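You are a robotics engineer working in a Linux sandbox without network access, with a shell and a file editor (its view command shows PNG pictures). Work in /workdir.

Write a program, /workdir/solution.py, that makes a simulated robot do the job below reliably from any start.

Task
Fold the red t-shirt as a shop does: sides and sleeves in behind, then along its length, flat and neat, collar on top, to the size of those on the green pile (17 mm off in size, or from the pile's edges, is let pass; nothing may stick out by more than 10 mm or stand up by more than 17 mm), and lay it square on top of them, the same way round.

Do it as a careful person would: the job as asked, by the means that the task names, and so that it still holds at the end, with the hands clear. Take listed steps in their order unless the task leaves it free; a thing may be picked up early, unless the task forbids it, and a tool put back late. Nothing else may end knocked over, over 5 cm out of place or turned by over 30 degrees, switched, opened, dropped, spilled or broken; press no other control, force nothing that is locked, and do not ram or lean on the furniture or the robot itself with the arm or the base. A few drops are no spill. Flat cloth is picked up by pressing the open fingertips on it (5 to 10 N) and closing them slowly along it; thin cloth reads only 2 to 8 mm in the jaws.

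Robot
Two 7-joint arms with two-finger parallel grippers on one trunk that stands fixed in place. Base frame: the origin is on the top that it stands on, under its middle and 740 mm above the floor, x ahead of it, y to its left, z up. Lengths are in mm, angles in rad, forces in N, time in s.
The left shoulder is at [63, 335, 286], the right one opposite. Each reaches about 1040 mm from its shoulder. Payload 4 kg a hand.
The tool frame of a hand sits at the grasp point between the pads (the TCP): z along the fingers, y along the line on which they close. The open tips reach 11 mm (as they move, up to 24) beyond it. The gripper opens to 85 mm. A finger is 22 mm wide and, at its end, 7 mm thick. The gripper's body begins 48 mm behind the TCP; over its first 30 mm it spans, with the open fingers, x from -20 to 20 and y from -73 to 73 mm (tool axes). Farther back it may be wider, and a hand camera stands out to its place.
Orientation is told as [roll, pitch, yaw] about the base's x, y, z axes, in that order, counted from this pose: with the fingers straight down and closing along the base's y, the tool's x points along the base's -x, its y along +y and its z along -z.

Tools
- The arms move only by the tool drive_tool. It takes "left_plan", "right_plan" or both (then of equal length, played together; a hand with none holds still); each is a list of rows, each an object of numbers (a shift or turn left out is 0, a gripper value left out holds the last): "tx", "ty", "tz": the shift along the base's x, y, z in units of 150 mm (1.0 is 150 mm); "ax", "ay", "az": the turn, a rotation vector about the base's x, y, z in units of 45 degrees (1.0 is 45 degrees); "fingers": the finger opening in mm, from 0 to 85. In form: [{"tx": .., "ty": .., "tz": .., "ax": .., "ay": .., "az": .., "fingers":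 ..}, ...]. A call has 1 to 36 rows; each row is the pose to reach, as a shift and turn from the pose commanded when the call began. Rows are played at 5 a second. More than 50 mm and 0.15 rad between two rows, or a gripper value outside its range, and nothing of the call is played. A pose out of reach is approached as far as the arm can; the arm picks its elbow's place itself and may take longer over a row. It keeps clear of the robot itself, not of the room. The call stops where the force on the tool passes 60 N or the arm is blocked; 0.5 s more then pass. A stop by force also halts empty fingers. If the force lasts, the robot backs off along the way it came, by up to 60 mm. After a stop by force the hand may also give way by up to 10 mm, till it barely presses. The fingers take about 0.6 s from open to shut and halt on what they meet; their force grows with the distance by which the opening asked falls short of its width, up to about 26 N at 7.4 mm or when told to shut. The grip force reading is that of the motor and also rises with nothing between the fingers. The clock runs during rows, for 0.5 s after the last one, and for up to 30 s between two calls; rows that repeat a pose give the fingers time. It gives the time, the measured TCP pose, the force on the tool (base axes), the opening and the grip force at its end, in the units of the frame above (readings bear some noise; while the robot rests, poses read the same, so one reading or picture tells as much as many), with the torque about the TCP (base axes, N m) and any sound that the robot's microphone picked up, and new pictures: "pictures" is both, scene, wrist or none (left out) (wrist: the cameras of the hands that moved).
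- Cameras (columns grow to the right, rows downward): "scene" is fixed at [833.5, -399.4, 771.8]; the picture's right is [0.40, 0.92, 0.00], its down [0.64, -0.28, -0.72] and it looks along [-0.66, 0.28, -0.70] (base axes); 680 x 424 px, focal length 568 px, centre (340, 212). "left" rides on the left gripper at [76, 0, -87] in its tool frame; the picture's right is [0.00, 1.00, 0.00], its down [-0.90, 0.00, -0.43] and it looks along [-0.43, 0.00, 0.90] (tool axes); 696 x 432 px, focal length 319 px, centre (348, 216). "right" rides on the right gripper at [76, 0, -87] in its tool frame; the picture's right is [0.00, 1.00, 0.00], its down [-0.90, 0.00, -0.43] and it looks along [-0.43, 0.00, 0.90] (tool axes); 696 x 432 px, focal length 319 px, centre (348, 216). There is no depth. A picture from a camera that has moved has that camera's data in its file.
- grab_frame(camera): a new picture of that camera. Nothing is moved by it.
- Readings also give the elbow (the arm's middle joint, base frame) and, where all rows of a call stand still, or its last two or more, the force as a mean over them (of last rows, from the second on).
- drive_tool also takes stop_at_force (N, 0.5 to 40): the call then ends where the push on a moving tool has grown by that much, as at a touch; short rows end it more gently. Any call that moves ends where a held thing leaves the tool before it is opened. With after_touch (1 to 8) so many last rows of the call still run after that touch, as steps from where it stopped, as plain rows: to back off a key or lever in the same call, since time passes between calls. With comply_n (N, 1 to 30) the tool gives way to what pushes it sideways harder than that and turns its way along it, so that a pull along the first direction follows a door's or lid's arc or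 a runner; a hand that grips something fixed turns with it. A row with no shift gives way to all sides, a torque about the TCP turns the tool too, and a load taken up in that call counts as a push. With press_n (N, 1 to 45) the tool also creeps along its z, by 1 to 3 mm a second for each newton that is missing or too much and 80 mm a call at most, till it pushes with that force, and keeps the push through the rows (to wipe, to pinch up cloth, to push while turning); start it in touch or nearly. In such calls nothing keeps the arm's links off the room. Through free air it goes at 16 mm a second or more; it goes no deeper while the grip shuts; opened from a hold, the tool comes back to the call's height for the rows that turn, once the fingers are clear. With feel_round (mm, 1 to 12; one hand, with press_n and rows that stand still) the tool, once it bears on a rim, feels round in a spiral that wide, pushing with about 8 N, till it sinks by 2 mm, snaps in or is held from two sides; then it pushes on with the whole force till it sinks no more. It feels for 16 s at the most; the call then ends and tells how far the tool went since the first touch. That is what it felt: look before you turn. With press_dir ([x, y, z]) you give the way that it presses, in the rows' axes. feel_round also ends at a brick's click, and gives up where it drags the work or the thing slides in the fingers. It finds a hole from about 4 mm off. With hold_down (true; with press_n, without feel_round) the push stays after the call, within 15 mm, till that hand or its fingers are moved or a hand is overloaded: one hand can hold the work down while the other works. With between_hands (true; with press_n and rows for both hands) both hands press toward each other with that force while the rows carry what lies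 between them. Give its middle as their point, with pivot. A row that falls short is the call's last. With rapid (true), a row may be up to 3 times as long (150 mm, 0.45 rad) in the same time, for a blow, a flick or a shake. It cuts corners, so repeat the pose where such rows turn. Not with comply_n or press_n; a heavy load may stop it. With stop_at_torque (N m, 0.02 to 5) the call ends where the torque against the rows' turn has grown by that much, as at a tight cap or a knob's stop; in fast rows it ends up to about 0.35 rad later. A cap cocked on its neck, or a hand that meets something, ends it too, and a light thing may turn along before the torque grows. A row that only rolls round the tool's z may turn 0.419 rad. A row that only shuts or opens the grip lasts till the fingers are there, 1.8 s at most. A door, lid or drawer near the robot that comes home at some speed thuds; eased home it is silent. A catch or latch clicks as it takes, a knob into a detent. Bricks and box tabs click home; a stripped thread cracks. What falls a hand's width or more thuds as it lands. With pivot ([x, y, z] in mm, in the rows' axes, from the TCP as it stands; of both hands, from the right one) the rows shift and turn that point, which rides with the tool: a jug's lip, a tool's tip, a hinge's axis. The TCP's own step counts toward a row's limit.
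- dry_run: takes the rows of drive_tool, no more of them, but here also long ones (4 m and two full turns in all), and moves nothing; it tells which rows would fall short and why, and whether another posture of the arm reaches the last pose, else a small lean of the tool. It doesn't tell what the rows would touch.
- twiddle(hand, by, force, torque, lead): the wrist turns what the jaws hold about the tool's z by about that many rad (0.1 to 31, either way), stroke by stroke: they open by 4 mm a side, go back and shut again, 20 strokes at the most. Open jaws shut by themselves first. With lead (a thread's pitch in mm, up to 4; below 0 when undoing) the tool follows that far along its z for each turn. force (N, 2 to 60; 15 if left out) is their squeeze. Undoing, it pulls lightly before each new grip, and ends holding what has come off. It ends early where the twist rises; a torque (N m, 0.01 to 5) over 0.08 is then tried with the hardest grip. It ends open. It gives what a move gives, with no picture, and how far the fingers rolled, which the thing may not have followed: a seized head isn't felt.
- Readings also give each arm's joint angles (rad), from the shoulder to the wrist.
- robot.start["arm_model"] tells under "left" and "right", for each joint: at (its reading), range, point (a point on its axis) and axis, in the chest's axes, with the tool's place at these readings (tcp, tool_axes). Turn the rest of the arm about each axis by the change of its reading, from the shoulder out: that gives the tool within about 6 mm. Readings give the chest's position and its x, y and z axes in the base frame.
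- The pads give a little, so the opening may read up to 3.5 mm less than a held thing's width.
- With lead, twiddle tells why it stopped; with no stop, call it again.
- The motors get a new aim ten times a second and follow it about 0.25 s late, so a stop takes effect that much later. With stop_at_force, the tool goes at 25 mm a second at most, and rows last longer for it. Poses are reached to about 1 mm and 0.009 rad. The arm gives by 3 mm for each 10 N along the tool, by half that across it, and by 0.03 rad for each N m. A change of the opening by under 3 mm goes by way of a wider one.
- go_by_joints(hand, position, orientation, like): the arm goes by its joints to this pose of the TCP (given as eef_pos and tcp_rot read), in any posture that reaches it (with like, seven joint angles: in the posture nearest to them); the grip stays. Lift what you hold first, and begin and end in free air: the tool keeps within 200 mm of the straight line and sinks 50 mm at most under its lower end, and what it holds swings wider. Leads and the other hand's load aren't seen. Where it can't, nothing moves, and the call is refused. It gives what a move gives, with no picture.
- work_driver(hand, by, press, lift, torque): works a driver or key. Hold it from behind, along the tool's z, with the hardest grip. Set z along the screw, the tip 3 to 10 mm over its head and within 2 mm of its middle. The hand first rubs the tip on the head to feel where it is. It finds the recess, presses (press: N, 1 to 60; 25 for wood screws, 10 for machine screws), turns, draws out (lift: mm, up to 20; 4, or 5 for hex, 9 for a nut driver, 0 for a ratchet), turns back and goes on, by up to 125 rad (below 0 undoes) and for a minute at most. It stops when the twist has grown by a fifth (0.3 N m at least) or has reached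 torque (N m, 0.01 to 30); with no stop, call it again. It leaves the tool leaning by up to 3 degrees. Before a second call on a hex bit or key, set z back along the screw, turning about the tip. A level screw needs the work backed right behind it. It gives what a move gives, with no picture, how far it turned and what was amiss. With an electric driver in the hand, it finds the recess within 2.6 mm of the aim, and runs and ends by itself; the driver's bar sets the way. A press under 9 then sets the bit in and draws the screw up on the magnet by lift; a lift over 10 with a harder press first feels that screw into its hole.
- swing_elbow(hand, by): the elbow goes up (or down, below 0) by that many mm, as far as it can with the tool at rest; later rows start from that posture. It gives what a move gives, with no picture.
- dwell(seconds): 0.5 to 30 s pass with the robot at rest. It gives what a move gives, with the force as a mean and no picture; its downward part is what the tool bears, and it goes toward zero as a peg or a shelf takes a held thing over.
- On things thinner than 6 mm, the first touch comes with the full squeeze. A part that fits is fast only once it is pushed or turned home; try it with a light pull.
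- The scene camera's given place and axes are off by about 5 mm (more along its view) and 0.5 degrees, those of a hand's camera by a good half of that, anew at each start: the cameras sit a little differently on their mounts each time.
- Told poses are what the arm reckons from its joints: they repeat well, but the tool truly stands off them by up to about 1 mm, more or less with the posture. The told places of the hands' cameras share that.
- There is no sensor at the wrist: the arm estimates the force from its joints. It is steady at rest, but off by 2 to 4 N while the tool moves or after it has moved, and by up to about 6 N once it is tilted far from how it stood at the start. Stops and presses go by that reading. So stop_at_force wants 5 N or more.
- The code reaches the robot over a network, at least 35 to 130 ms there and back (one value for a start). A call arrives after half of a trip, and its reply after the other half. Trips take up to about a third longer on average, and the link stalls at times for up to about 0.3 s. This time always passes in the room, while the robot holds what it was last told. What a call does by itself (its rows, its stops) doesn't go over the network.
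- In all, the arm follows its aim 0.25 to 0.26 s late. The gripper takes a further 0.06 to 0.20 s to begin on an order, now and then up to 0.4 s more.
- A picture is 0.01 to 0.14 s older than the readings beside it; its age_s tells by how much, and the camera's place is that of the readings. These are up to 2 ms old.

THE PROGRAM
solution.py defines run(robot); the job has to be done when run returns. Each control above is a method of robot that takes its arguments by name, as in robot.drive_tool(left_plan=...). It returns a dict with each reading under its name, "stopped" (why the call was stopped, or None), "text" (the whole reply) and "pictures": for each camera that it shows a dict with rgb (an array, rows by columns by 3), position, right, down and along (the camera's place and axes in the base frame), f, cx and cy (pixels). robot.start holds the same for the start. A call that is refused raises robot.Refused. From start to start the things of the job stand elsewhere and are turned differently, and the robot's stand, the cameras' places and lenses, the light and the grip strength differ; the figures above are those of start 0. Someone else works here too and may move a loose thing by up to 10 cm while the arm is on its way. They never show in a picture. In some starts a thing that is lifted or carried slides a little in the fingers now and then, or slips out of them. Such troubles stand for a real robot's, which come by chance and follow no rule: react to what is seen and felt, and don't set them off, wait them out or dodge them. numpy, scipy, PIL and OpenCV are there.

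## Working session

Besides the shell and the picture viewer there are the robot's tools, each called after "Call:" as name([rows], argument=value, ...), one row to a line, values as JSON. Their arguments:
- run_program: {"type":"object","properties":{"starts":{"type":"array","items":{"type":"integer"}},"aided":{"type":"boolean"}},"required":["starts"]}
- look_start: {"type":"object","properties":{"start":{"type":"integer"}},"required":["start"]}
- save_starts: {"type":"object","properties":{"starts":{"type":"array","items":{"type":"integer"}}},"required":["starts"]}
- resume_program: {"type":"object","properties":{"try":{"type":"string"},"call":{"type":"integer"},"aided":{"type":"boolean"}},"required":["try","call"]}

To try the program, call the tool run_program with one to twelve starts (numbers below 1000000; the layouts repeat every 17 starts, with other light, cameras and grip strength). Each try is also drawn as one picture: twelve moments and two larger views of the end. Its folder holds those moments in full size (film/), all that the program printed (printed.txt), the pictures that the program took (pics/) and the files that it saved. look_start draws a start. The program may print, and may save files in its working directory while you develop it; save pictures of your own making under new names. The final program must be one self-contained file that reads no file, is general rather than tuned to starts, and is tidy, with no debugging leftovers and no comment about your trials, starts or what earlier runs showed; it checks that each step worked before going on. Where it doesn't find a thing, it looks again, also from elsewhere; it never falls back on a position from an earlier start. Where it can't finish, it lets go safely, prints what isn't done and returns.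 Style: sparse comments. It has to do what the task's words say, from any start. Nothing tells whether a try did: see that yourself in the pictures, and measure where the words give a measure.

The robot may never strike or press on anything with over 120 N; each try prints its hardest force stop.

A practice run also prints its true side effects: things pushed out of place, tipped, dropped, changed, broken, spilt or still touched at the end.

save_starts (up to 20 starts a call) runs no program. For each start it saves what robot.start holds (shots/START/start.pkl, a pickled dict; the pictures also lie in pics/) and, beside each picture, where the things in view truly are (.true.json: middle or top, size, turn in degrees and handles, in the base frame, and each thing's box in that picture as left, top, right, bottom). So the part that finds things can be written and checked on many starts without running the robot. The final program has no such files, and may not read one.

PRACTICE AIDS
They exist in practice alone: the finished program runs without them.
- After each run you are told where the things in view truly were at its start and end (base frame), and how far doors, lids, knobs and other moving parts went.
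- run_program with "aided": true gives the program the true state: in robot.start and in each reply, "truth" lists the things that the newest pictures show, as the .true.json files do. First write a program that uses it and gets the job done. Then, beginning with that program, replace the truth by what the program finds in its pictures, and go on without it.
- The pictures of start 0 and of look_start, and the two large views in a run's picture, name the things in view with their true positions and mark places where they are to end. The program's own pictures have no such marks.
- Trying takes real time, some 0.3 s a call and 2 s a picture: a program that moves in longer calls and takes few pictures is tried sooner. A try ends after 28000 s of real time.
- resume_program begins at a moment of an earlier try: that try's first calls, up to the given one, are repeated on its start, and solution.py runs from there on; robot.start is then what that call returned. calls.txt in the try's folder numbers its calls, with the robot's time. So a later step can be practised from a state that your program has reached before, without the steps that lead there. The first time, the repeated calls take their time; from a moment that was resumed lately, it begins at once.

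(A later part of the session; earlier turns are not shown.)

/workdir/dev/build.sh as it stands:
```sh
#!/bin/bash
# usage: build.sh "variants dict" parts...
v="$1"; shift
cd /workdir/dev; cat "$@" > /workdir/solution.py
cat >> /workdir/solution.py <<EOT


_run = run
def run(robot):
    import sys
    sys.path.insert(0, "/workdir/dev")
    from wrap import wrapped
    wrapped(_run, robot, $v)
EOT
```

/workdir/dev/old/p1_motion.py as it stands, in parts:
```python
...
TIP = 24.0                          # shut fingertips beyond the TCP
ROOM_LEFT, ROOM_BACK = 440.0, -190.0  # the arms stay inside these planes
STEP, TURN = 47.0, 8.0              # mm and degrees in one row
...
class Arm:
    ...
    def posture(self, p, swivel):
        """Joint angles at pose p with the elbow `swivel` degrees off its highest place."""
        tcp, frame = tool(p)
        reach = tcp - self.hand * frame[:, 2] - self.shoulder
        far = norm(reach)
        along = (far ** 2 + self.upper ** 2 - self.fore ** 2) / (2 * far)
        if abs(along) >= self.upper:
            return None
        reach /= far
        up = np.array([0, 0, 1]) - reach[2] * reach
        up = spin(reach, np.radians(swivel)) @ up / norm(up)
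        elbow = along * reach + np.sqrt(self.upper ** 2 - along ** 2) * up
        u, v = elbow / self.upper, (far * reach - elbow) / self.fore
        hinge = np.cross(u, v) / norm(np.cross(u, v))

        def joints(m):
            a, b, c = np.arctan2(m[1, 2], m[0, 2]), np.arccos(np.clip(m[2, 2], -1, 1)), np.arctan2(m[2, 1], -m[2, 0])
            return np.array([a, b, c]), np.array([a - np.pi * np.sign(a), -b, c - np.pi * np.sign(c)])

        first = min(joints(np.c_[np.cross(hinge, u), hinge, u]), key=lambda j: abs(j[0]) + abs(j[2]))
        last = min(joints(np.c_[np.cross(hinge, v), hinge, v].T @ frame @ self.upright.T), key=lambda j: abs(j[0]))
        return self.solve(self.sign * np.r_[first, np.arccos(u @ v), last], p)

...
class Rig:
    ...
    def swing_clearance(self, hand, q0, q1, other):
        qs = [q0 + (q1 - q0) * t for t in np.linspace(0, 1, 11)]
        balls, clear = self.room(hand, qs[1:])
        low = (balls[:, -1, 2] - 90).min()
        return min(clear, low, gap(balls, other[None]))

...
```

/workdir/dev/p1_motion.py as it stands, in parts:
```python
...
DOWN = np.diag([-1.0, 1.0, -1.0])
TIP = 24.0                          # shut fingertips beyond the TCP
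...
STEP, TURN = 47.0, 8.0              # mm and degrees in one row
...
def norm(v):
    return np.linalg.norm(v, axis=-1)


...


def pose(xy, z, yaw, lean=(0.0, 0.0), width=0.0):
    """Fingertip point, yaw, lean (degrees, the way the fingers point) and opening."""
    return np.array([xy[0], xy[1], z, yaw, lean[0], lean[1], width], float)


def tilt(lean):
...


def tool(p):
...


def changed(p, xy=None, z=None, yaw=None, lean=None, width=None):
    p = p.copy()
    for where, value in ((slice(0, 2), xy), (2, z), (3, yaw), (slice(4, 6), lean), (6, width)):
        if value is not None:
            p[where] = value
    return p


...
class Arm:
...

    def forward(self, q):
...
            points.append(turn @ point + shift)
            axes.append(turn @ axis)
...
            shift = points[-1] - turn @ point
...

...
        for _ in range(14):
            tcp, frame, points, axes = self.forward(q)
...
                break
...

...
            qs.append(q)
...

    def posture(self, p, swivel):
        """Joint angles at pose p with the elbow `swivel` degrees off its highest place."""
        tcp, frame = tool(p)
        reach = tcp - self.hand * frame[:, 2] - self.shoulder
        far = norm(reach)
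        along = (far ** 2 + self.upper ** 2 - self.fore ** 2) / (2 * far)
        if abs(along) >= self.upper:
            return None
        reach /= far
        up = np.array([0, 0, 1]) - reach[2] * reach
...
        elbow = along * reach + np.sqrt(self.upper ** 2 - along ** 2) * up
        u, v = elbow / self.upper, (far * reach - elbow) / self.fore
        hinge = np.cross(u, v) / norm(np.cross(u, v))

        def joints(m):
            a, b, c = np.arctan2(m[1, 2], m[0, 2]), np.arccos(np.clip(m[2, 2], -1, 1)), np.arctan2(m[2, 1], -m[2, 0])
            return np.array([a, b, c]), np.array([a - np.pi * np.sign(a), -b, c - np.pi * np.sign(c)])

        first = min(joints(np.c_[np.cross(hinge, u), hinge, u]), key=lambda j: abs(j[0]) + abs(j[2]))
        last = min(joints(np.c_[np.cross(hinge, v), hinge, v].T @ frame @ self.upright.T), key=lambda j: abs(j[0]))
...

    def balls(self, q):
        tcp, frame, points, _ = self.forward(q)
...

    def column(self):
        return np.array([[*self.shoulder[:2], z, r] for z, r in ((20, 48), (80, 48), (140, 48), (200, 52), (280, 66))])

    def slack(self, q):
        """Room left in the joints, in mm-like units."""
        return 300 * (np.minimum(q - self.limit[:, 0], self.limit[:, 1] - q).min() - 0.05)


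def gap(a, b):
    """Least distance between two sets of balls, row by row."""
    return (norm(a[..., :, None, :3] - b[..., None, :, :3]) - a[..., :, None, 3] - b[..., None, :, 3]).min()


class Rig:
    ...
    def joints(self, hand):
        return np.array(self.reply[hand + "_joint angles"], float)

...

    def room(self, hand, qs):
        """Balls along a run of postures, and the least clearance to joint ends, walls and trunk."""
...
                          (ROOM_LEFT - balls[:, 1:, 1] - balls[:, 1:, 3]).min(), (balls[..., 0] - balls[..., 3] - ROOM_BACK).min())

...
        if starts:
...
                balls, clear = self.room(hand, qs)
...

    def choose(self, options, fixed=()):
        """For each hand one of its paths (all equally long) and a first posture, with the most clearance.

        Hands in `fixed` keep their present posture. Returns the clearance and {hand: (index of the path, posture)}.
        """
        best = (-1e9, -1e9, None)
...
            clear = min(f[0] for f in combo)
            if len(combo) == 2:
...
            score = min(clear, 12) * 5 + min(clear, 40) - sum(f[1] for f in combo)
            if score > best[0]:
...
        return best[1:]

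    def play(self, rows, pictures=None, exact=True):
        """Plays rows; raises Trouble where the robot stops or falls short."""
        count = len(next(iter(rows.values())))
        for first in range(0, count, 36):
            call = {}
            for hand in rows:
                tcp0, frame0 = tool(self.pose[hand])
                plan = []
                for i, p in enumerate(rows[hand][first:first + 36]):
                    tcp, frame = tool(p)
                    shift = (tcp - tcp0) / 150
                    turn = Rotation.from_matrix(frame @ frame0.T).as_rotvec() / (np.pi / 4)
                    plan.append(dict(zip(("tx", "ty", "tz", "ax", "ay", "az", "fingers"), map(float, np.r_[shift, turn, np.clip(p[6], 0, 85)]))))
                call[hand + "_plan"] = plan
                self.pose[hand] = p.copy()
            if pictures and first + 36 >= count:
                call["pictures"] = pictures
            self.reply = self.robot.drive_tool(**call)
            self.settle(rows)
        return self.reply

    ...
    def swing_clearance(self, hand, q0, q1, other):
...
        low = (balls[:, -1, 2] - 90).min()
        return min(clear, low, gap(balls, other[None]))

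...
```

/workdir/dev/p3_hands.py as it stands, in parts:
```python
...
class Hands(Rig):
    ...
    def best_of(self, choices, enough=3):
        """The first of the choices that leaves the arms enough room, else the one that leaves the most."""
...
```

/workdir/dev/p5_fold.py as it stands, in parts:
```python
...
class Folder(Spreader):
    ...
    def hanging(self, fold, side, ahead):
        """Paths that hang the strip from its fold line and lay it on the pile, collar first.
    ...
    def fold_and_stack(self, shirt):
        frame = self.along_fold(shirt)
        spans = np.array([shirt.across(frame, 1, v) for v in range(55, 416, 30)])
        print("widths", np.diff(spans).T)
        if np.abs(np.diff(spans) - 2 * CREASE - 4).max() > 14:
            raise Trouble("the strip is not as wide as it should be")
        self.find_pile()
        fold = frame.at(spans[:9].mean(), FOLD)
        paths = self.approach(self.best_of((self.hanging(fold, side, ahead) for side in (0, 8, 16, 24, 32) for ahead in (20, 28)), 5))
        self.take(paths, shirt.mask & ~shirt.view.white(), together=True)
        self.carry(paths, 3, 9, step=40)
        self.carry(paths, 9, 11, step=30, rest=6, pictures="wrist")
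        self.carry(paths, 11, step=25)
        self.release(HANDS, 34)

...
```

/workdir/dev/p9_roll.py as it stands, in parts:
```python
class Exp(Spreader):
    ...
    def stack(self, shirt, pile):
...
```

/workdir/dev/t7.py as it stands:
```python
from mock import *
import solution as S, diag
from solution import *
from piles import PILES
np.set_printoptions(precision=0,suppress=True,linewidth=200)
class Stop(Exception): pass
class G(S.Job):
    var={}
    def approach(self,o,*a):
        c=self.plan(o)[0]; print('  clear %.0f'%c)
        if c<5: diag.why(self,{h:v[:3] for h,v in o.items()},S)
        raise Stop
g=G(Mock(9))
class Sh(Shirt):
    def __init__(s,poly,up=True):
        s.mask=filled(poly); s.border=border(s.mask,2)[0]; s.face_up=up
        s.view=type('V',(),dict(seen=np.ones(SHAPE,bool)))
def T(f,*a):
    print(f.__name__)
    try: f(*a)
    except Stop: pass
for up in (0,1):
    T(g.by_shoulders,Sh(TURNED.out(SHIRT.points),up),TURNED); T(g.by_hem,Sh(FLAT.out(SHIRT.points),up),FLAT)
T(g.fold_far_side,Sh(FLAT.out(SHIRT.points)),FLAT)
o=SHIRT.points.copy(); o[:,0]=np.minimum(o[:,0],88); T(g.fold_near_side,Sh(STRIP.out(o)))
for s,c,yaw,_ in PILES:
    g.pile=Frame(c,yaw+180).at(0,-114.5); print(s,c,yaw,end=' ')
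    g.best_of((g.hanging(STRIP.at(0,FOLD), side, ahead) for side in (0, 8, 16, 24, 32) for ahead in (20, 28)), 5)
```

```bash
cd /workdir/dev; python3 - <<'E'
s=open('p1_motion.py').read()
def between(a,b,new):
    global s
    i=s.index(a); j=s.index(b,i); s=s[:i]+new+s[j:]
between("def spin(","def pose(",'''def spin(vector):
    """Rotation matrices for rotation vectors."""
    vector = np.array(vector, float)
    return Rotation.from_rotvec(vector.reshape(-1, 3)).as_matrix().reshape(vector.shape + (3,))


''')
between("def tilt(","def changed(",'''def tilt(lean):
    return spin(np.radians(lean) @ [[0, -1, 0], [1, 0, 0]])


def tool(p):
    """The TCP and the tool's axes at poses."""
    axes = tilt(p[..., 4:6]) @ spin(np.radians(p[..., 3:4]) * (0, 0, 1)) @ DOWN
    return p[..., :3] - TIP * axes[..., 2], axes


''')
between("    def forward(","    def posture(",'''    def forward(self, q):
        """The TCP, the tool's axes and the joints' points and axes, for one posture or many."""
        spins = spin((q - self.at)[..., None] * self.axes)
        turn, shift, points, axes = np.broadcast_to(np.eye(3), q.shape[:-1] + (3, 3)), 0, [], []
        for j, (point, axis) in enumerate(zip(self.points, self.axes)):
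            points.append(turn @ point + shift)
            axes.append(turn @ axis)
            turn = turn @ spins[..., j, :, :]
            shift = points[-1] - turn @ point
        return turn @ self.tcp + shift, turn @ self.tool_axes, np.stack(points, -2), np.stack(axes, -2)

    def solve(self, q, poses, good):
        """The least joint motion from postures q to the poses, as the arm itself moves, and which of them get there."""
        goal, goal_axes = tool(poses)
        for _ in range(14):
            tcp, frame, points, axes = self.forward(q)
            d = goal_axes @ frame.swapaxes(1, 2)
            miss = np.c_[(goal - tcp) / 300, (d - d.swapaxes(1, 2))[:, (2, 0, 1), (1, 2, 0)] / 2]
            off = good & (np.abs(miss).max(1) > 3e-3)
            if not off.any():
                break
            jac = np.concatenate([np.cross(axes, tcp[:, None] - points) / 300, axes], 2)
            move = (jac @ np.linalg.solve(jac.swapaxes(1, 2) @ jac + 1e-3 * np.eye(6), miss[..., None]))[..., 0]
            q = q + off[:, None] * move / np.maximum(1, np.abs(move).max(1, keepdims=True) / 0.3)
        return q, good & ~off

    def follow(self, q, paths, parts):
        """The postures that the arm passes along paths, with each leg cut in so many parts, and which paths it can do."""
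        legs = [a + (b - a) * (k + 1) / parts for a, b in zip(paths.swapaxes(0, 1), paths.swapaxes(0, 1)[1:]) for k in range(parts)]
        qs, good = [], np.ones(len(q), bool)
        for poses in [paths[:, 0]] + legs:
            q, good = self.solve(q, poses, good)
            qs.append(q)
        return np.stack(qs, 1), good

''')
s=s.replace("up = spin(reach, np.radians(swivel)) @ up / norm(up)","up = spin(reach * np.radians(swivel)) @ up / norm(up)")
s=s.replace("        return self.solve(self.sign * np.r_[first, np.arccos(u @ v), last], p)","        return self.sign * np.r_[first, np.arccos(u @ v), last]")
between("    def balls(","    def column(",'''    def balls(self, q):
        tcp, frame, points, _ = self.forward(q)
        knots = (points[..., 1, :], points[..., 3, :], points[..., 5, :], tcp)
        centres = [knots[a] + t * (knots[b] - knots[a]) for a, b, ts, _ in self.LINKS for t in ts] + [tcp + frame @ ball[:3] for ball in self.ON_TOOL]
        radii = [r for _, _, ts, r in self.LINKS for _ in ts] + list(self.ON_TOOL[:, 3])
        return np.stack([np.concatenate([c, np.full_like(c[..., :1], r)], -1) for c, r in zip(centres, radii)], -2)

''')
between("    def room(","    def play(",'''    def room(self, hand, qs):
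        """Balls along a run of postures, and the least clearance to joint ends, walls and trunk."""
        balls = self.arm[hand].balls(qs)
        return balls, min(self.arm[hand].slack(qs) + 10, gap(balls[:, 2:], self.trunk[None]),
                          (ROOM_LEFT - balls[:, 1:, 1] - balls[:, 1:, 3]).min(), (balls[..., 0] - balls[..., 3] - ROOM_BACK).min())

    def runs(self, hand, paths, fixed):
        """The best few ways to do one of the paths: clearance, cost, index of the path, first posture and balls."""
        arm, now = self.arm[hand], self.joints(hand)
        starts = [(i, swivel, now if fixed else arm.posture(path[0], swivel)) for i, path in enumerate(paths)
                  for swivel in ((0,) if fixed else (0, -18, 18, -36, 36, -55, 55))]
        starts, found = [s for s in starts if s[2] is not None], []
        if starts:
            q, along = np.array([s[2] for s in starts]), np.array([paths[s[0]] for s in starts])
            (coarse, good), (fine, sure) = arm.follow(q, along, 3), arm.follow(q, along, 6)
            for k in np.flatnonzero(good & sure):
                (i, swivel, _), qs = starts[k], fine[k, ::2]
                balls, clear = self.room(hand, qs)
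                wander, twist = max(np.abs(coarse[k, -1] - qs[-1]).max() - 0.15, 0), np.maximum(np.abs(qs[:, (0, 2)]) - 1.5, 0).max()
                found.append((clear - 60 * wander, 0.12 * abs(swivel) + 1.5 * np.abs(qs[0] - now).max() + 2 * i + 25 * twist, i, qs[0], balls))
        return sorted(found, key=lambda f: f[1] - min(f[0], 40))[:8]

    def choose(self, options, fixed=()):
        """For each hand one of its paths (all equally long) and a first posture, with the most clearance.

        Hands in `fixed` keep their present posture. Returns the clearance and {hand: (index of the path, posture)}.
        """
        best = (-1e9, -1e9, None)
        for combo in itertools.product(*(self.runs(h, paths, h in fixed) for h, paths in options.items())):
            clear = min(f[0] for f in combo)
            if len(combo) == 2:
                clear = min(clear, gap(combo[0][4], combo[1][4]) + 10)
            score = min(clear, 12) * 5 + min(clear, 40) - sum(f[1] for f in combo)
            if score > best[0]:
                best = (score, clear, {h: f[2:4] for h, f in zip(options, combo)})
        return best[1:]

''')
s=s.replace('''        qs = [q0 + (q1 - q0) * t for t in np.linspace(0, 1, 11)]
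        balls, clear = self.room(hand, qs[1:])''','''        balls, clear = self.room(hand, np.linspace(q0, q1, 11)[1:])''')
s=s.replace("ROOM_LEFT, ROOM_BACK = 440.0,","ROOM_LEFT, ROOM_BACK = 430.0,")
open('p1_motion.py','w').write(s)
s=open('p5_fold.py').read()
s=s.replace("self.best_of((self.hanging(fold, side, ahead) for ahead in (15, 25) for side in (0, 7, 14, 21, 28)), 18)","self.best_of((self.hanging(fold, side, ahead) for side in (0, 8, 16, 24, 32) for ahead in (20, 28)), 5)")
open('p5_fold.py','w').write(s)
E
cat > diag.py <<'E'
import numpy as np
def why(g, options, S):
    for hand, paths in options.items():
        arm=g.arm[hand]
        for i, path in enumerate(paths):
            out=[]
            for sw in (0,-18,18,-36,36):
                q=arm.posture(path[0], sw)
                if q is None: out.append('noIK'); continue
                qs,good=arm.follow(q[None],np.array([path]),3)
                if not good[0]: out.append('short'); continue
                worst=(1e9,'')
                for k,q in enumerate(qs[0]):
                    b=arm.balls(q); sl=np.minimum(q-arm.limit[:,0],arm.limit[:,1]-q)
                    for v,n in ((arm.slack(q)+10,'j%d'%(sl.argmin()+1)),(S.gap(b[2:],g.trunk),'trunk'),((S.ROOM_LEFT-b[1:,1]-b[1:,3]).min(),'wall'),((b[:,0]-b[:,3]-S.ROOM_BACK).min(),'back')):
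                        if v<worst[0]: worst=(v,'%s@%.1f'%(n,k/3))
                out.append('%.0f %s'%worst)
            print('   ',hand,i,'yaw %.0f>%.0f'%(path[0][3],path[-1][3]),out)
E
./build.sh "{}" $(cat parts); sed -i 's/for ahead in (15, 25) for side in (0, 7, 14, 21, 28)), 18)/for side in (0, 8, 16, 24, 32) for ahead in (20, 28)), 5)/' t7.py; export OMP_NUM_THREADS=1; time python3 t7.py
```

```text
by_shoulders
choices [14.]
  clear 14
by_hem
choices [-31.  -4.]
  clear -4
    left 0 yaw 102>105 ['67 j6@9.0', '52 j6@10.0', '66 j6@9.0', '30 j6@10.0', '48 trunk@10.0']
    left 1 yaw -78>-75 ['19 j7@14.0', '-35 j7@14.0', '66 j6@9.0', '-64 j7@14.0', '48 trunk@10.0']
    left 2 yaw 282>285 ['19 j7@14.0', '-35 j7@14.0', '66 j6@9.0', '-64 j7@14.0', '48 trunk@10.0']
    right 0 yaw 102>105 ['-4 trunk@11.3', '-53 j6@14.0', '-313 j7@14.0', '-19 back@10.0', '-257 j7@14.0']
    right 1 yaw -78>-75 ['-4 trunk@11.3', '-54 j6@14.0', '-70 j6@14.0', '-114 j7@14.0', '-129 j6@14.0']
    right 2 yaw 282>285 ['-4 trunk@11.3', '-54 j6@14.0', '-70 j6@14.0', '-114 j7@14.0', '-129 j6@14.0']
by_shoulders
choices [12.]
  clear 12
by_hem
choices [ -4. -31.]
  clear -4
    left 0 yaw 102>105 ['67 j6@9.0', '52 j6@10.0', '66 j6@9.0', '30 j6@10.0', '48 trunk@10.0']
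    left 1 yaw -78>-75 ['19 j7@14.0', '-35 j7@14.0', '66 j6@9.0', '-64 j7@14.0', '48 trunk@10.0']
    left 2 yaw 282>285 ['19 j7@14.0', '-35 j7@14.0', '66 j6@9.0', '-64 j7@14.0', '48 trunk@10.0']
    right 0 yaw 102>105 ['-4 trunk@11.3', '-53 j6@14.0', '-313 j7@14.0', '-19 back@10.0', '-257 j7@14.0']
    right 1 yaw -78>-75 ['-4 trunk@11.3', '-54 j6@14.0', '-70 j6@14.0', '-114 j7@14.0', '-129 j6@14.0']
    right 2 yaw 282>285 ['-4 trunk@11.3', '-54 j6@14.0', '-70 j6@14.0', '-114 j7@14.0', '-129 j6@14.0']
fold_far_side
  clear 63
fold_near_side
edge [ 393. -451.] 3.0 bent 0.3 aside -0.3 length 436 neck 1.00 [435. 435. 436. 435. 435.]
sides [-159. -159. -159. -158. -158. -158. -158.]
  clear 30
0 [302.0, 251.0] 65.0 choices [-22. -24. -21.   7.]
1 [326.0, 261.0] 100.0 choices [-54. -55. -11. -11.   9.]
3 [326.0, 131.0] 91.0 choices [8.]
4 [328.0, 141.0] 73.0 choices [7.]
6 [375.0, 181.0] 66.0 choices [-22.   6.]
7 [268.0, 183.0] 74.0 choices [-22.   6.]
8 [303.0, 195.0] 104.0 choices [-19.  -1.  -5.   8.]
9 [324.0, 226.0] 85.0 choices [8.]
10 [322.0, 205.0] 110.0 choices [-27. -27.  -0.   8.]
11 [301.0, 268.0] 117.0 choices [-106. -106.  -67.  -67.  -26.  -26.    9.]
12 [273.0, 222.0] 90.0 choices [-13.   7.]
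13 [377.0, 149.0] 85.0 choices [8.]
14 [308.0, 216.0] 121.0 choices [-62. -62. -25. -25.   0.   7.]
15 [329.0, 129.0] 83.0 choices [8.]
16 [345.0, 271.0] 85.0 choices [-32. -26.   9.]
real	0m33.046s
user	0m28.856s
sys	0m0.301s
```

```bash
cd /workdir/dev; cat parts; cat build.sh; wc -l $(cat parts); cat wrap.py
```

```text
p1_motion.py p2_see.py p3_hands.py p4_spread.py p5_fold.py p6_job.py
#!/bin/bash
# usage: build.sh "variants dict" parts...
v="$1"; shift
cd /workdir/dev; cat "$@" > /workdir/solution.py
cat >> /workdir/solution.py <<EOT


_run = run
def run(robot):
    import sys
    sys.path.insert(0, "/workdir/dev")
    from wrap import wrapped
    wrapped(_run, robot, $v)
EOT
  342 p1_motion.py
  243 p2_see.py
  123 p3_hands.py
   96 p4_spread.py
  132 p5_fold.py
   67 p6_job.py
 1003 total
import os, sys, time, json, pickle, traceback
import numpy as np
np.set_printoptions(precision=1, suppress=True, linewidth=200)
class Logged:
    def __init__(self, robot, var):
        self._r, self.var, self.start, self.Refused = robot, var, robot.start, robot.Refused
        self.t0 = time.time(); self.n = 0; self.truth = {}; self.note(robot.start)
    def note(self, r):
        for th in r.get("truth") or []:
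            self.truth[th["name"]] = th
    def shirt(self):
        return self.truth["red t-shirt"]
    def __getattr__(self, name):
        f = getattr(self._r, name)
        def call(**kw):
            r = f(**kw); self.n += 1; self.note(r)
            if name == "dry_run": print("#%d dry" % self.n, r["text"]); return r
            hands = [h for h in ("left", "right") if h + "_plan" in kw or kw.get("hand") == h]
            s = "#%d %s t%.1f r%.0f" % (self.n, name[:5], r.get("time", 0), time.time() - self.t0)
            for h in hands:
                s += " | %s %s F%s w%.1f/%.0f" % (h[0], np.round(r[h + "_eef_pos"]).astype(int).tolist(), np.round(r[h + "_force"]).astype(int).tolist(), r[h + "_width"], r[h + "_finger_force"])
            if r.get("pictures"): s += " pics:" + ",".join(r["pictures"])
            if r.get("stopped"): s += " STOPPED " + r["stopped"]
            for line in r.get("text", "").split("\n"):
                if "leant" in line or "out of reach" in line or ("sound" in line) or "heard" in line or "would" in line or "left the" in line: s += " !! " + line
            print(s)
            th = [t for t in r.get("truth") or [] if t["name"] == "red t-shirt"]
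            if th and str(th) != getattr(self, "_last", None) and any(r[h + "_width"] < 20 or r[h + "_eef_pos"][2] < 170 for h in hands):
                self._last = str(th); t = th[0]
                print("      T", np.array(t.get("own_corners", []), int).tolist(), "neck", t.get("neck"), "top", t.get("top_z"), "open", t.get("lies_open"), {k: v for k, v in t.items() if k not in ("own_corners", "neck", "top_z", "lies_open", "name", "corners", "centre")})
            sys.stdout.flush()
            return r
        return call
def wrapped(run, robot, variants):
    import re
    m = re.search(r"start(\d+)", os.getcwd())
    s = int(m.group(1)) if m else getattr(robot, "s", 0)
    m = re.search(r"runs/(\d+)_", os.getcwd())
    if m and "r%d" % int(m.group(1)) in variants: s = "r%d" % int(m.group(1))
    out = sys.stdout
    if "runs" in os.getcwd(): sys.stdout = open("log.txt", "w")
    try:
        run(Logged(robot, dict(variants.get('all', {}), **variants.get(s, {}))))
    except Exception:
        traceback.print_exc(file=sys.stdout); print(traceback.format_exc()[-300:], file=out)
    finally:
        sys.stdout.flush(); sys.stdout = out
```

```bash
cd /workdir/dev; cat p0* p1_motion.py 2>/dev/null
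```

```text
"""Spreads a crumpled t-shirt, folds it as a shop does and lays it on the pile."""
import itertools

import cv2
import numpy as np
from scipy import ndimage, optimize
from scipy.spatial.transform import Rotation

HANDS = ("left", "right")
DOWN = np.diag([-1.0, 1.0, -1.0])
TIP = 24.0                          # shut fingertips beyond the TCP
ROOM_LEFT, ROOM_BACK = 430.0, -190.0  # the arms stay inside these planes
STEP, TURN = 47.0, 8.0              # mm and degrees in one row
CLEAR = 130.0                       # fingertip height for free travel


class Trouble(Exception):
    """A step did not work; the job goes on from a fresh look."""


# ---------------------------------------------------------------- geometry

def unit(deg):
    return np.array([np.cos(np.radians(deg)), np.sin(np.radians(deg))])


def heading(v):
    return np.degrees(np.arctan2(v[1], v[0]))


def nearest(deg, to, period=360.0):
    return to + (deg - to + period / 2) % period - period / 2


def norm(v):
    return np.linalg.norm(v, axis=-1)


def spin(vector):
    """Rotation matrices for rotation vectors."""
    vector = np.array(vector, float)
    return Rotation.from_rotvec(vector.reshape(-1, 3)).as_matrix().reshape(vector.shape + (3,))


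def pose(xy, z, yaw, lean=(0.0, 0.0), width=0.0):
    """Fingertip point, yaw, lean (degrees, the way the fingers point) and opening."""
    return np.array([xy[0], xy[1], z, yaw, lean[0], lean[1], width], float)


def tilt(lean):
    return spin(np.radians(lean) @ [[0, -1, 0], [1, 0, 0]])


def tool(p):
    """The TCP and the tool's axes at poses."""
    axes = tilt(p[..., 4:6]) @ spin(np.radians(p[..., 3:4]) * (0, 0, 1)) @ DOWN
    return p[..., :3] - TIP * axes[..., 2], axes


def changed(p, xy=None, z=None, yaw=None, lean=None, width=None):
    p = p.copy()
    for where, value in ((slice(0, 2), xy), (2, z), (3, yaw), (slice(4, 6), lean), (6, width)):
        if value is not None:
            p[where] = value
    return p


def rows_through(start, marks):
    """Rows for the hands from `start` through marks, each {hand: pose} with an optional "rows" or "step"."""
    rows = {h: [] for h in start}
    last = dict(start)
    for mark in marks:
        goal = {h: mark.get(h, last[h]) for h in start}
        n = mark.get("rows", 1)
        for h in start:
            shift = norm(tool(goal[h])[0] - tool(last[h])[0])
            n = max(n, shift / mark.get("step", STEP), norm(goal[h][3:6] - last[h][3:6]) / TURN)
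        n = int(np.ceil(n - 1e-6))
        for h in start:
            rows[h] += [last[h] + (goal[h] - last[h]) * (i + 1) / n for i in range(n)]
        last = goal
    return rows


# ---------------------------------------------------------------- arms

class Arm:
    """Kinematics and a ball model of one arm."""
    LINKS = ((0, 1, (0.25, 0.5, 0.75), 52), (0, 1, (1.0,), 70), (1, 2, (0.25, 0.5, 0.75), 52), (1, 2, (1.0,), 58),
             (2, 3, (0.18, 0.36, 0.54, 0.7), 47))
    ON_TOOL = np.array([[68, 0, -90, 27], [52, 0, -160, 44], [-42, 0, -95, 24], [0, 30, -45, 28], [0, -30, -45, 28], [0, 0, 0, 22]], float)

    def __init__(self, start, hand):
        model = start["arm_model"][hand]
        chest = np.array(start["chest position"])
        self.at, self.limit = np.array(model["at"]), np.array(model["range"])
        self.points = np.array(model["point"]) + chest
        self.axes = np.array(model["axis"]) / norm(np.array(model["axis"]))[:, None]
        self.tcp, self.tool_axes = np.array(model["tcp"]) + chest, np.array(model["tool_axes"]).T
        tcp, self.upright, points, axes = self.forward(np.zeros(7))
        self.sign = np.sign(axes[:, 1] + axes[:, 2])
        self.shoulder = np.r_[points[0, :2], points[1, 2]]
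        self.upper, self.fore, self.hand = np.diff([points[1, 2], points[3, 2], points[5, 2], tcp[2]])

    def forward(self, q):
        """The TCP, the tool's axes and the joints' points and axes, for one posture or many."""
        spins = spin((q - self.at)[..., None] * self.axes)
        turn, shift, points, axes = np.broadcast_to(np.eye(3), q.shape[:-1] + (3, 3)), 0, [], []
        for j, (point, axis) in enumerate(zip(self.points, self.axes)):
            points.append(turn @ point + shift)
            axes.append(turn @ axis)
            turn = turn @ spins[..., j, :, :]
            shift = points[-1] - turn @ point
        return turn @ self.tcp + shift, turn @ self.tool_axes, np.stack(points, -2), np.stack(axes, -2)

    def solve(self, q, poses, good):
        """The least joint motion from postures q to the poses, as the arm itself moves, and which of them get there."""
        goal, goal_axes = tool(poses)
        for _ in range(14):
            tcp, frame, points, axes = self.forward(q)
            d = goal_axes @ frame.swapaxes(1, 2)
            miss = np.c_[(goal - tcp) / 300, (d - d.swapaxes(1, 2))[:, (2, 0, 1), (1, 2, 0)] / 2]
            off = good & (np.abs(miss).max(1) > 3e-3)
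            if not off.any():
                break
            jac = np.concatenate([np.cross(axes, tcp[:, None] - points) / 300, axes], 2)
            move = (jac @ np.linalg.solve(jac.swapaxes(1, 2) @ jac + 1e-3 * np.eye(6), miss[..., None]))[..., 0]
            q = q + off[:, None] * move / np.maximum(1, np.abs(move).max(1, keepdims=True) / 0.3)
        return q, good & ~off

    def follow(self, q, paths, parts):
        """The postures that the arm passes along paths, with each leg cut in so many parts, and which paths it can do."""
        legs = [a + (b - a) * (k + 1) / parts for a, b in zip(paths.swapaxes(0, 1), paths.swapaxes(0, 1)[1:]) for k in range(parts)]
        qs, good = [], np.ones(len(q), bool)
        for poses in [paths[:, 0]] + legs:
            q, good = self.solve(q, poses, good)
            qs.append(q)
        return np.stack(qs, 1), good

    def posture(self, p, swivel):
        """Joint angles at pose p with the elbow `swivel` degrees off its highest place."""
        tcp, frame = tool(p)
        reach = tcp - self.hand * frame[:, 2] - self.shoulder
        far = norm(reach)
        along = (far ** 2 + self.upper ** 2 - self.fore ** 2) / (2 * far)
        if abs(along) >= self.upper:
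            return None
        reach /= far
        up = np.array([0, 0, 1]) - reach[2] * reach
        up = spin(reach * np.radians(swivel)) @ up / norm(up)
        elbow = along * reach + np.sqrt(self.upper ** 2 - along ** 2) * up
        u, v = elbow / self.upper, (far * reach - elbow) / self.fore
        hinge = np.cross(u, v) / norm(np.cross(u, v))

        def joints(m):
            a, b, c = np.arctan2(m[1, 2], m[0, 2]), np.arccos(np.clip(m[2, 2], -1, 1)), np.arctan2(m[2, 1], -m[2, 0])
            return np.array([a, b, c]), np.array([a - np.pi * np.sign(a), -b, c - np.pi * np.sign(c)])

        first = min(joints(np.c_[np.cross(hinge, u), hinge, u]), key=lambda j: abs(j[0]) + abs(j[2]))
        last = min(joints(np.c_[np.cross(hinge, v), hinge, v].T @ frame @ self.upright.T), key=lambda j: abs(j[0]))
        return self.sign * np.r_[first, np.arccos(u @ v), last]

    def balls(self, q):
        tcp, frame, points, _ = self.forward(q)
        knots = (points[..., 1, :], points[..., 3, :], points[..., 5, :], tcp)
        centres = [knots[a] + t * (knots[b] - knots[a]) for a, b, ts, _ in self.LINKS for t in ts] + [tcp + frame @ ball[:3] for ball in self.ON_TOOL]
        radii = [r for _, _, ts, r in self.LINKS for _ in ts] + list(self.ON_TOOL[:, 3])
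        return np.stack([np.concatenate([c, np.full_like(c[..., :1], r)], -1) for c, r in zip(centres, radii)], -2)

    def column(self):
        return np.array([[*self.shoulder[:2], z, r] for z, r in ((20, 48), (80, 48), (140, 48), (200, 52), (280, 66))])

    def slack(self, q):
        """Room left in the joints, in mm-like units."""
        return 300 * (np.minimum(q - self.limit[:, 0], self.limit[:, 1] - q).min() - 0.05)


def gap(a, b):
    """Least distance between two sets of balls, row by row."""
    return (norm(a[..., :, None, :3] - b[..., None, :, :3]) - a[..., :, None, 3] - b[..., None, :, 3]).min()


class Rig:
    """Both arms: plans postures that keep clear of the room and of each other, and plays rows."""

    def __init__(self, robot):
        self.robot, self.reply = robot, robot.start
        self.arm = {h: Arm(robot.start, h) for h in HANDS}
        mast = [[0, 0, 40, 55], [-60, 0, 70, 45]] + [[0, 0, z, 22] for z in range(100, 1000, 40)]
        self.trunk = np.vstack([mast] + [a.column() for a in self.arm.values()])
        self.pose = {h: self.measured(h) for h in HANDS}

    def joints(self, hand):
        return np.array(self.reply[hand + "_joint angles"], float)

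    def width(self, hand):
        return self.reply[hand + "_width"]

    def measured(self, hand, like=None):
        frame = Rotation.from_euler("xyz", self.reply[hand + "_tcp_rot"]).as_matrix() @ DOWN
        lean = np.degrees(np.arccos(np.clip(-frame[2, 2], -1, 1))) * unit(heading(frame[:, 2]))
        yaw = heading((tilt(lean).T @ frame @ DOWN)[:, 0])
        tip = np.array(self.reply[hand + "_eef_pos"]) + TIP * frame[:, 2]
        if like is None:
            return pose(tip, tip[2], yaw, lean, min(85, self.width(hand)))
        return pose(tip, tip[2], nearest(yaw, like[3]), lean, like[6])

    def reachable(self, hand, p, along=None, stretch=700):
        """p with the nearest lean (changed only along that heading, if given) that suits the arm's elbow and wrist."""
        arm, steps = self.arm[hand], np.arange(-90, 91, 2.0)
        extra = np.stack(np.meshgrid(steps, steps), -1).reshape(-1, 2) if along is None else steps[:, None] * unit(along)
        lean = p[4:6] + extra
        size = np.radians(norm(lean))
        way = np.c_[np.radians(lean) * np.sinc(size / np.pi)[:, None], -np.cos(size)]
        wrist = p[:3] - (arm.hand + TIP) * way - arm.shoulder
        far = norm(wrist)[:, None]
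        up = (0, 0, 1) - wrist * wrist[:, 2:] / far ** 2
        part = np.clip((far ** 2 + arm.upper ** 2 - arm.fore ** 2) / (2 * far), -arm.upper, arm.upper)
        fore = wrist * (1 - part / far) - np.sqrt(arm.upper ** 2 - part ** 2) * up / norm(up)[:, None]
        good = ((far[:, 0] > 276) & (far[:, 0] < stretch) & (size < np.radians(56)) & ((fore * way).sum(1) > -0.25 * arm.fore)
                & (wrist[:, :2] @ unit(heading(p[:2] - arm.shoulder[:2])) > 120))
        return changed(p, lean=lean[np.argmin(norm(extra) + 1e3 * ~good)])

    def room(self, hand, qs):
        """Balls along a run of postures, and the least clearance to joint ends, walls and trunk."""
        balls = self.arm[hand].balls(qs)
        return balls, min(self.arm[hand].slack(qs) + 10, gap(balls[:, 2:], self.trunk[None]),
                          (ROOM_LEFT - balls[:, 1:, 1] - balls[:, 1:, 3]).min(), (balls[..., 0] - balls[..., 3] - ROOM_BACK).min())

    def runs(self, hand, paths, fixed):
        """The best few ways to do one of the paths: clearance, cost, index of the path, first posture and balls."""
        arm, now = self.arm[hand], self.joints(hand)
        starts = [(i, swivel, now if fixed else arm.posture(path[0], swivel)) for i, path in enumerate(paths)
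                  for swivel in ((0,) if fixed else (0, -18, 18, -36, 36, -55, 55))]
        starts, found = [s for s in starts if s[2] is not None], []
        if starts:
            q, along = np.array([s[2] for s in starts]), np.array([paths[s[0]] for s in starts])
            (coarse, good), (fine, sure) = arm.follow(q, along, 3), arm.follow(q, along, 6)
            for k in np.flatnonzero(good & sure):
                (i, swivel, _), qs = starts[k], fine[k, ::2]
                balls, clear = self.room(hand, qs)
                wander, twist = max(np.abs(coarse[k, -1] - qs[-1]).max() - 0.15, 0), np.maximum(np.abs(qs[:, (0, 2)]) - 1.5, 0).max()
                found.append((clear - 60 * wander, 0.12 * abs(swivel) + 1.5 * np.abs(qs[0] - now).max() + 2 * i + 25 * twist, i, qs[0], balls))
        return sorted(found, key=lambda f: f[1] - min(f[0], 40))[:8]

    def choose(self, options, fixed=()):
        """For each hand one of its paths (all equally long) and a first posture, with the most clearance.

        Hands in `fixed` keep their present posture. Returns the clearance and {hand: (index of the path, posture)}.
        """
        best = (-1e9, -1e9, None)
        for combo in itertools.product(*(self.runs(h, paths, h in fixed) for h, paths in options.items())):
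            clear = min(f[0] for f in combo)
            if len(combo) == 2:
                clear = min(clear, gap(combo[0][4], combo[1][4]) + 10)
            score = min(clear, 12) * 5 + min(clear, 40) - sum(f[1] for f in combo)
            if score > best[0]:
                best = (score, clear, {h: f[2:4] for h, f in zip(options, combo)})
        return best[1:]

    def play(self, rows, pictures=None, exact=True):
        """Plays rows; raises Trouble where the robot stops or falls short."""
        count = len(next(iter(rows.values())))
        for first in range(0, count, 36):
            call = {}
            for hand in rows:
                tcp0, frame0 = tool(self.pose[hand])
                plan = []
                for i, p in enumerate(rows[hand][first:first + 36]):
                    tcp, frame = tool(p)
                    shift = (tcp - tcp0) / 150
                    turn = Rotation.from_matrix(frame @ frame0.T).as_rotvec() / (np.pi / 4)
                    plan.append(dict(zip(("tx", "ty", "tz", "ax", "ay", "az", "fingers"), map(float, np.r_[shift, turn, np.clip(p[6], 0, 85)]))))
                call[hand + "_plan"] = plan
                self.pose[hand] = p.copy()
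            if pictures and first + 36 >= count:
                call["pictures"] = pictures
            self.reply = self.robot.drive_tool(**call)
            self.settle(rows)
        return self.reply

    def settle(self, hands):
        short = False
        for hand in hands:
            now = self.measured(hand, self.pose[hand])
            off = norm(now[:3] - self.pose[hand][:3]) > 14 or norm(now[3:6] - self.pose[hand][3:6]) > 5
            if off or self.reply["stopped"]:
                self.pose[hand], short = now, True
        if short:
            raise Trouble("a move fell short: %s" % self.reply["stopped"])

    def move(self, *marks, pictures=None):
        hands = [h for h in HANDS if any(h in m for m in marks)]
        return self.play(rows_through({h: self.pose[h] for h in hands}, marks), pictures)

    def swing_clearance(self, hand, q0, q1, other):
        balls, clear = self.room(hand, np.linspace(q0, q1, 11)[1:])
        low = (balls[:, -1, 2] - 90).min()
        return min(clear, low, gap(balls, other[None]))

    def travel(self, goals):
        """Takes empty hands by their joints to {hand: (pose, posture)}, in an order and by ways that are clear."""
        low = {h: self.reachable(h, changed(self.pose[h], z=CLEAR)) for h in goals if self.pose[h][2] < CLEAR - 15}
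        if low:
            self.move(low)
        now = {h: self.joints(h) for h in HANDS}
        plans = []
        for order in itertools.permutations(goals):
            for via in itertools.chain(*(itertools.combinations(order, n) for n in range(len(order) + 1))):
                legs = [(h, *self.rest(h)) for h in via] + [(h, *goals[h]) for h in order]
                q, clear = dict(now), 25.0
                for hand, _, to in legs:
                    other = other_hand(hand)
                    clear = min(clear, self.swing_clearance(hand, q[hand], to, self.arm[other].balls(q[other])))
                    q[hand] = to
                plans.append((min(clear, 5) * 10 + clear - 25 * len(via), legs))
                if clear > 5 and not via:
                    break
        for hand, p, q in max(plans, key=lambda plan: plan[0])[1]:
            self.swing(hand, p, q)

    def swing(self, hand, p, q):
        if np.abs(q - self.joints(hand)).max() > 0.03:
            tcp, frame = tool(p)
            try:
                self.reply = self.robot.go_by_joints(hand=hand, position=tcp.tolist(), like=q.tolist(),
                                                     orientation=Rotation.from_matrix(frame @ DOWN).as_euler("xyz").tolist())
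            except self.robot.Refused as why:
                raise Trouble("no way for the %s arm: %s" % (hand, why))
            self.pose[hand] = changed(p, width=self.pose[hand][6])
            self.settle([hand])
        else:
            self.pose[hand][3] = nearest(self.pose[hand][3], p[3])

    def rest(self, hand):
        """A pose and posture out of the other arm's way."""
        p = pose((520, 190), 300, 150) if hand == "left" else pose((440, -500), 280, 180)
        return p, self.arm[hand].posture(p, 0)


def other_hand(hand):
    return HANDS[hand == "left"]
```

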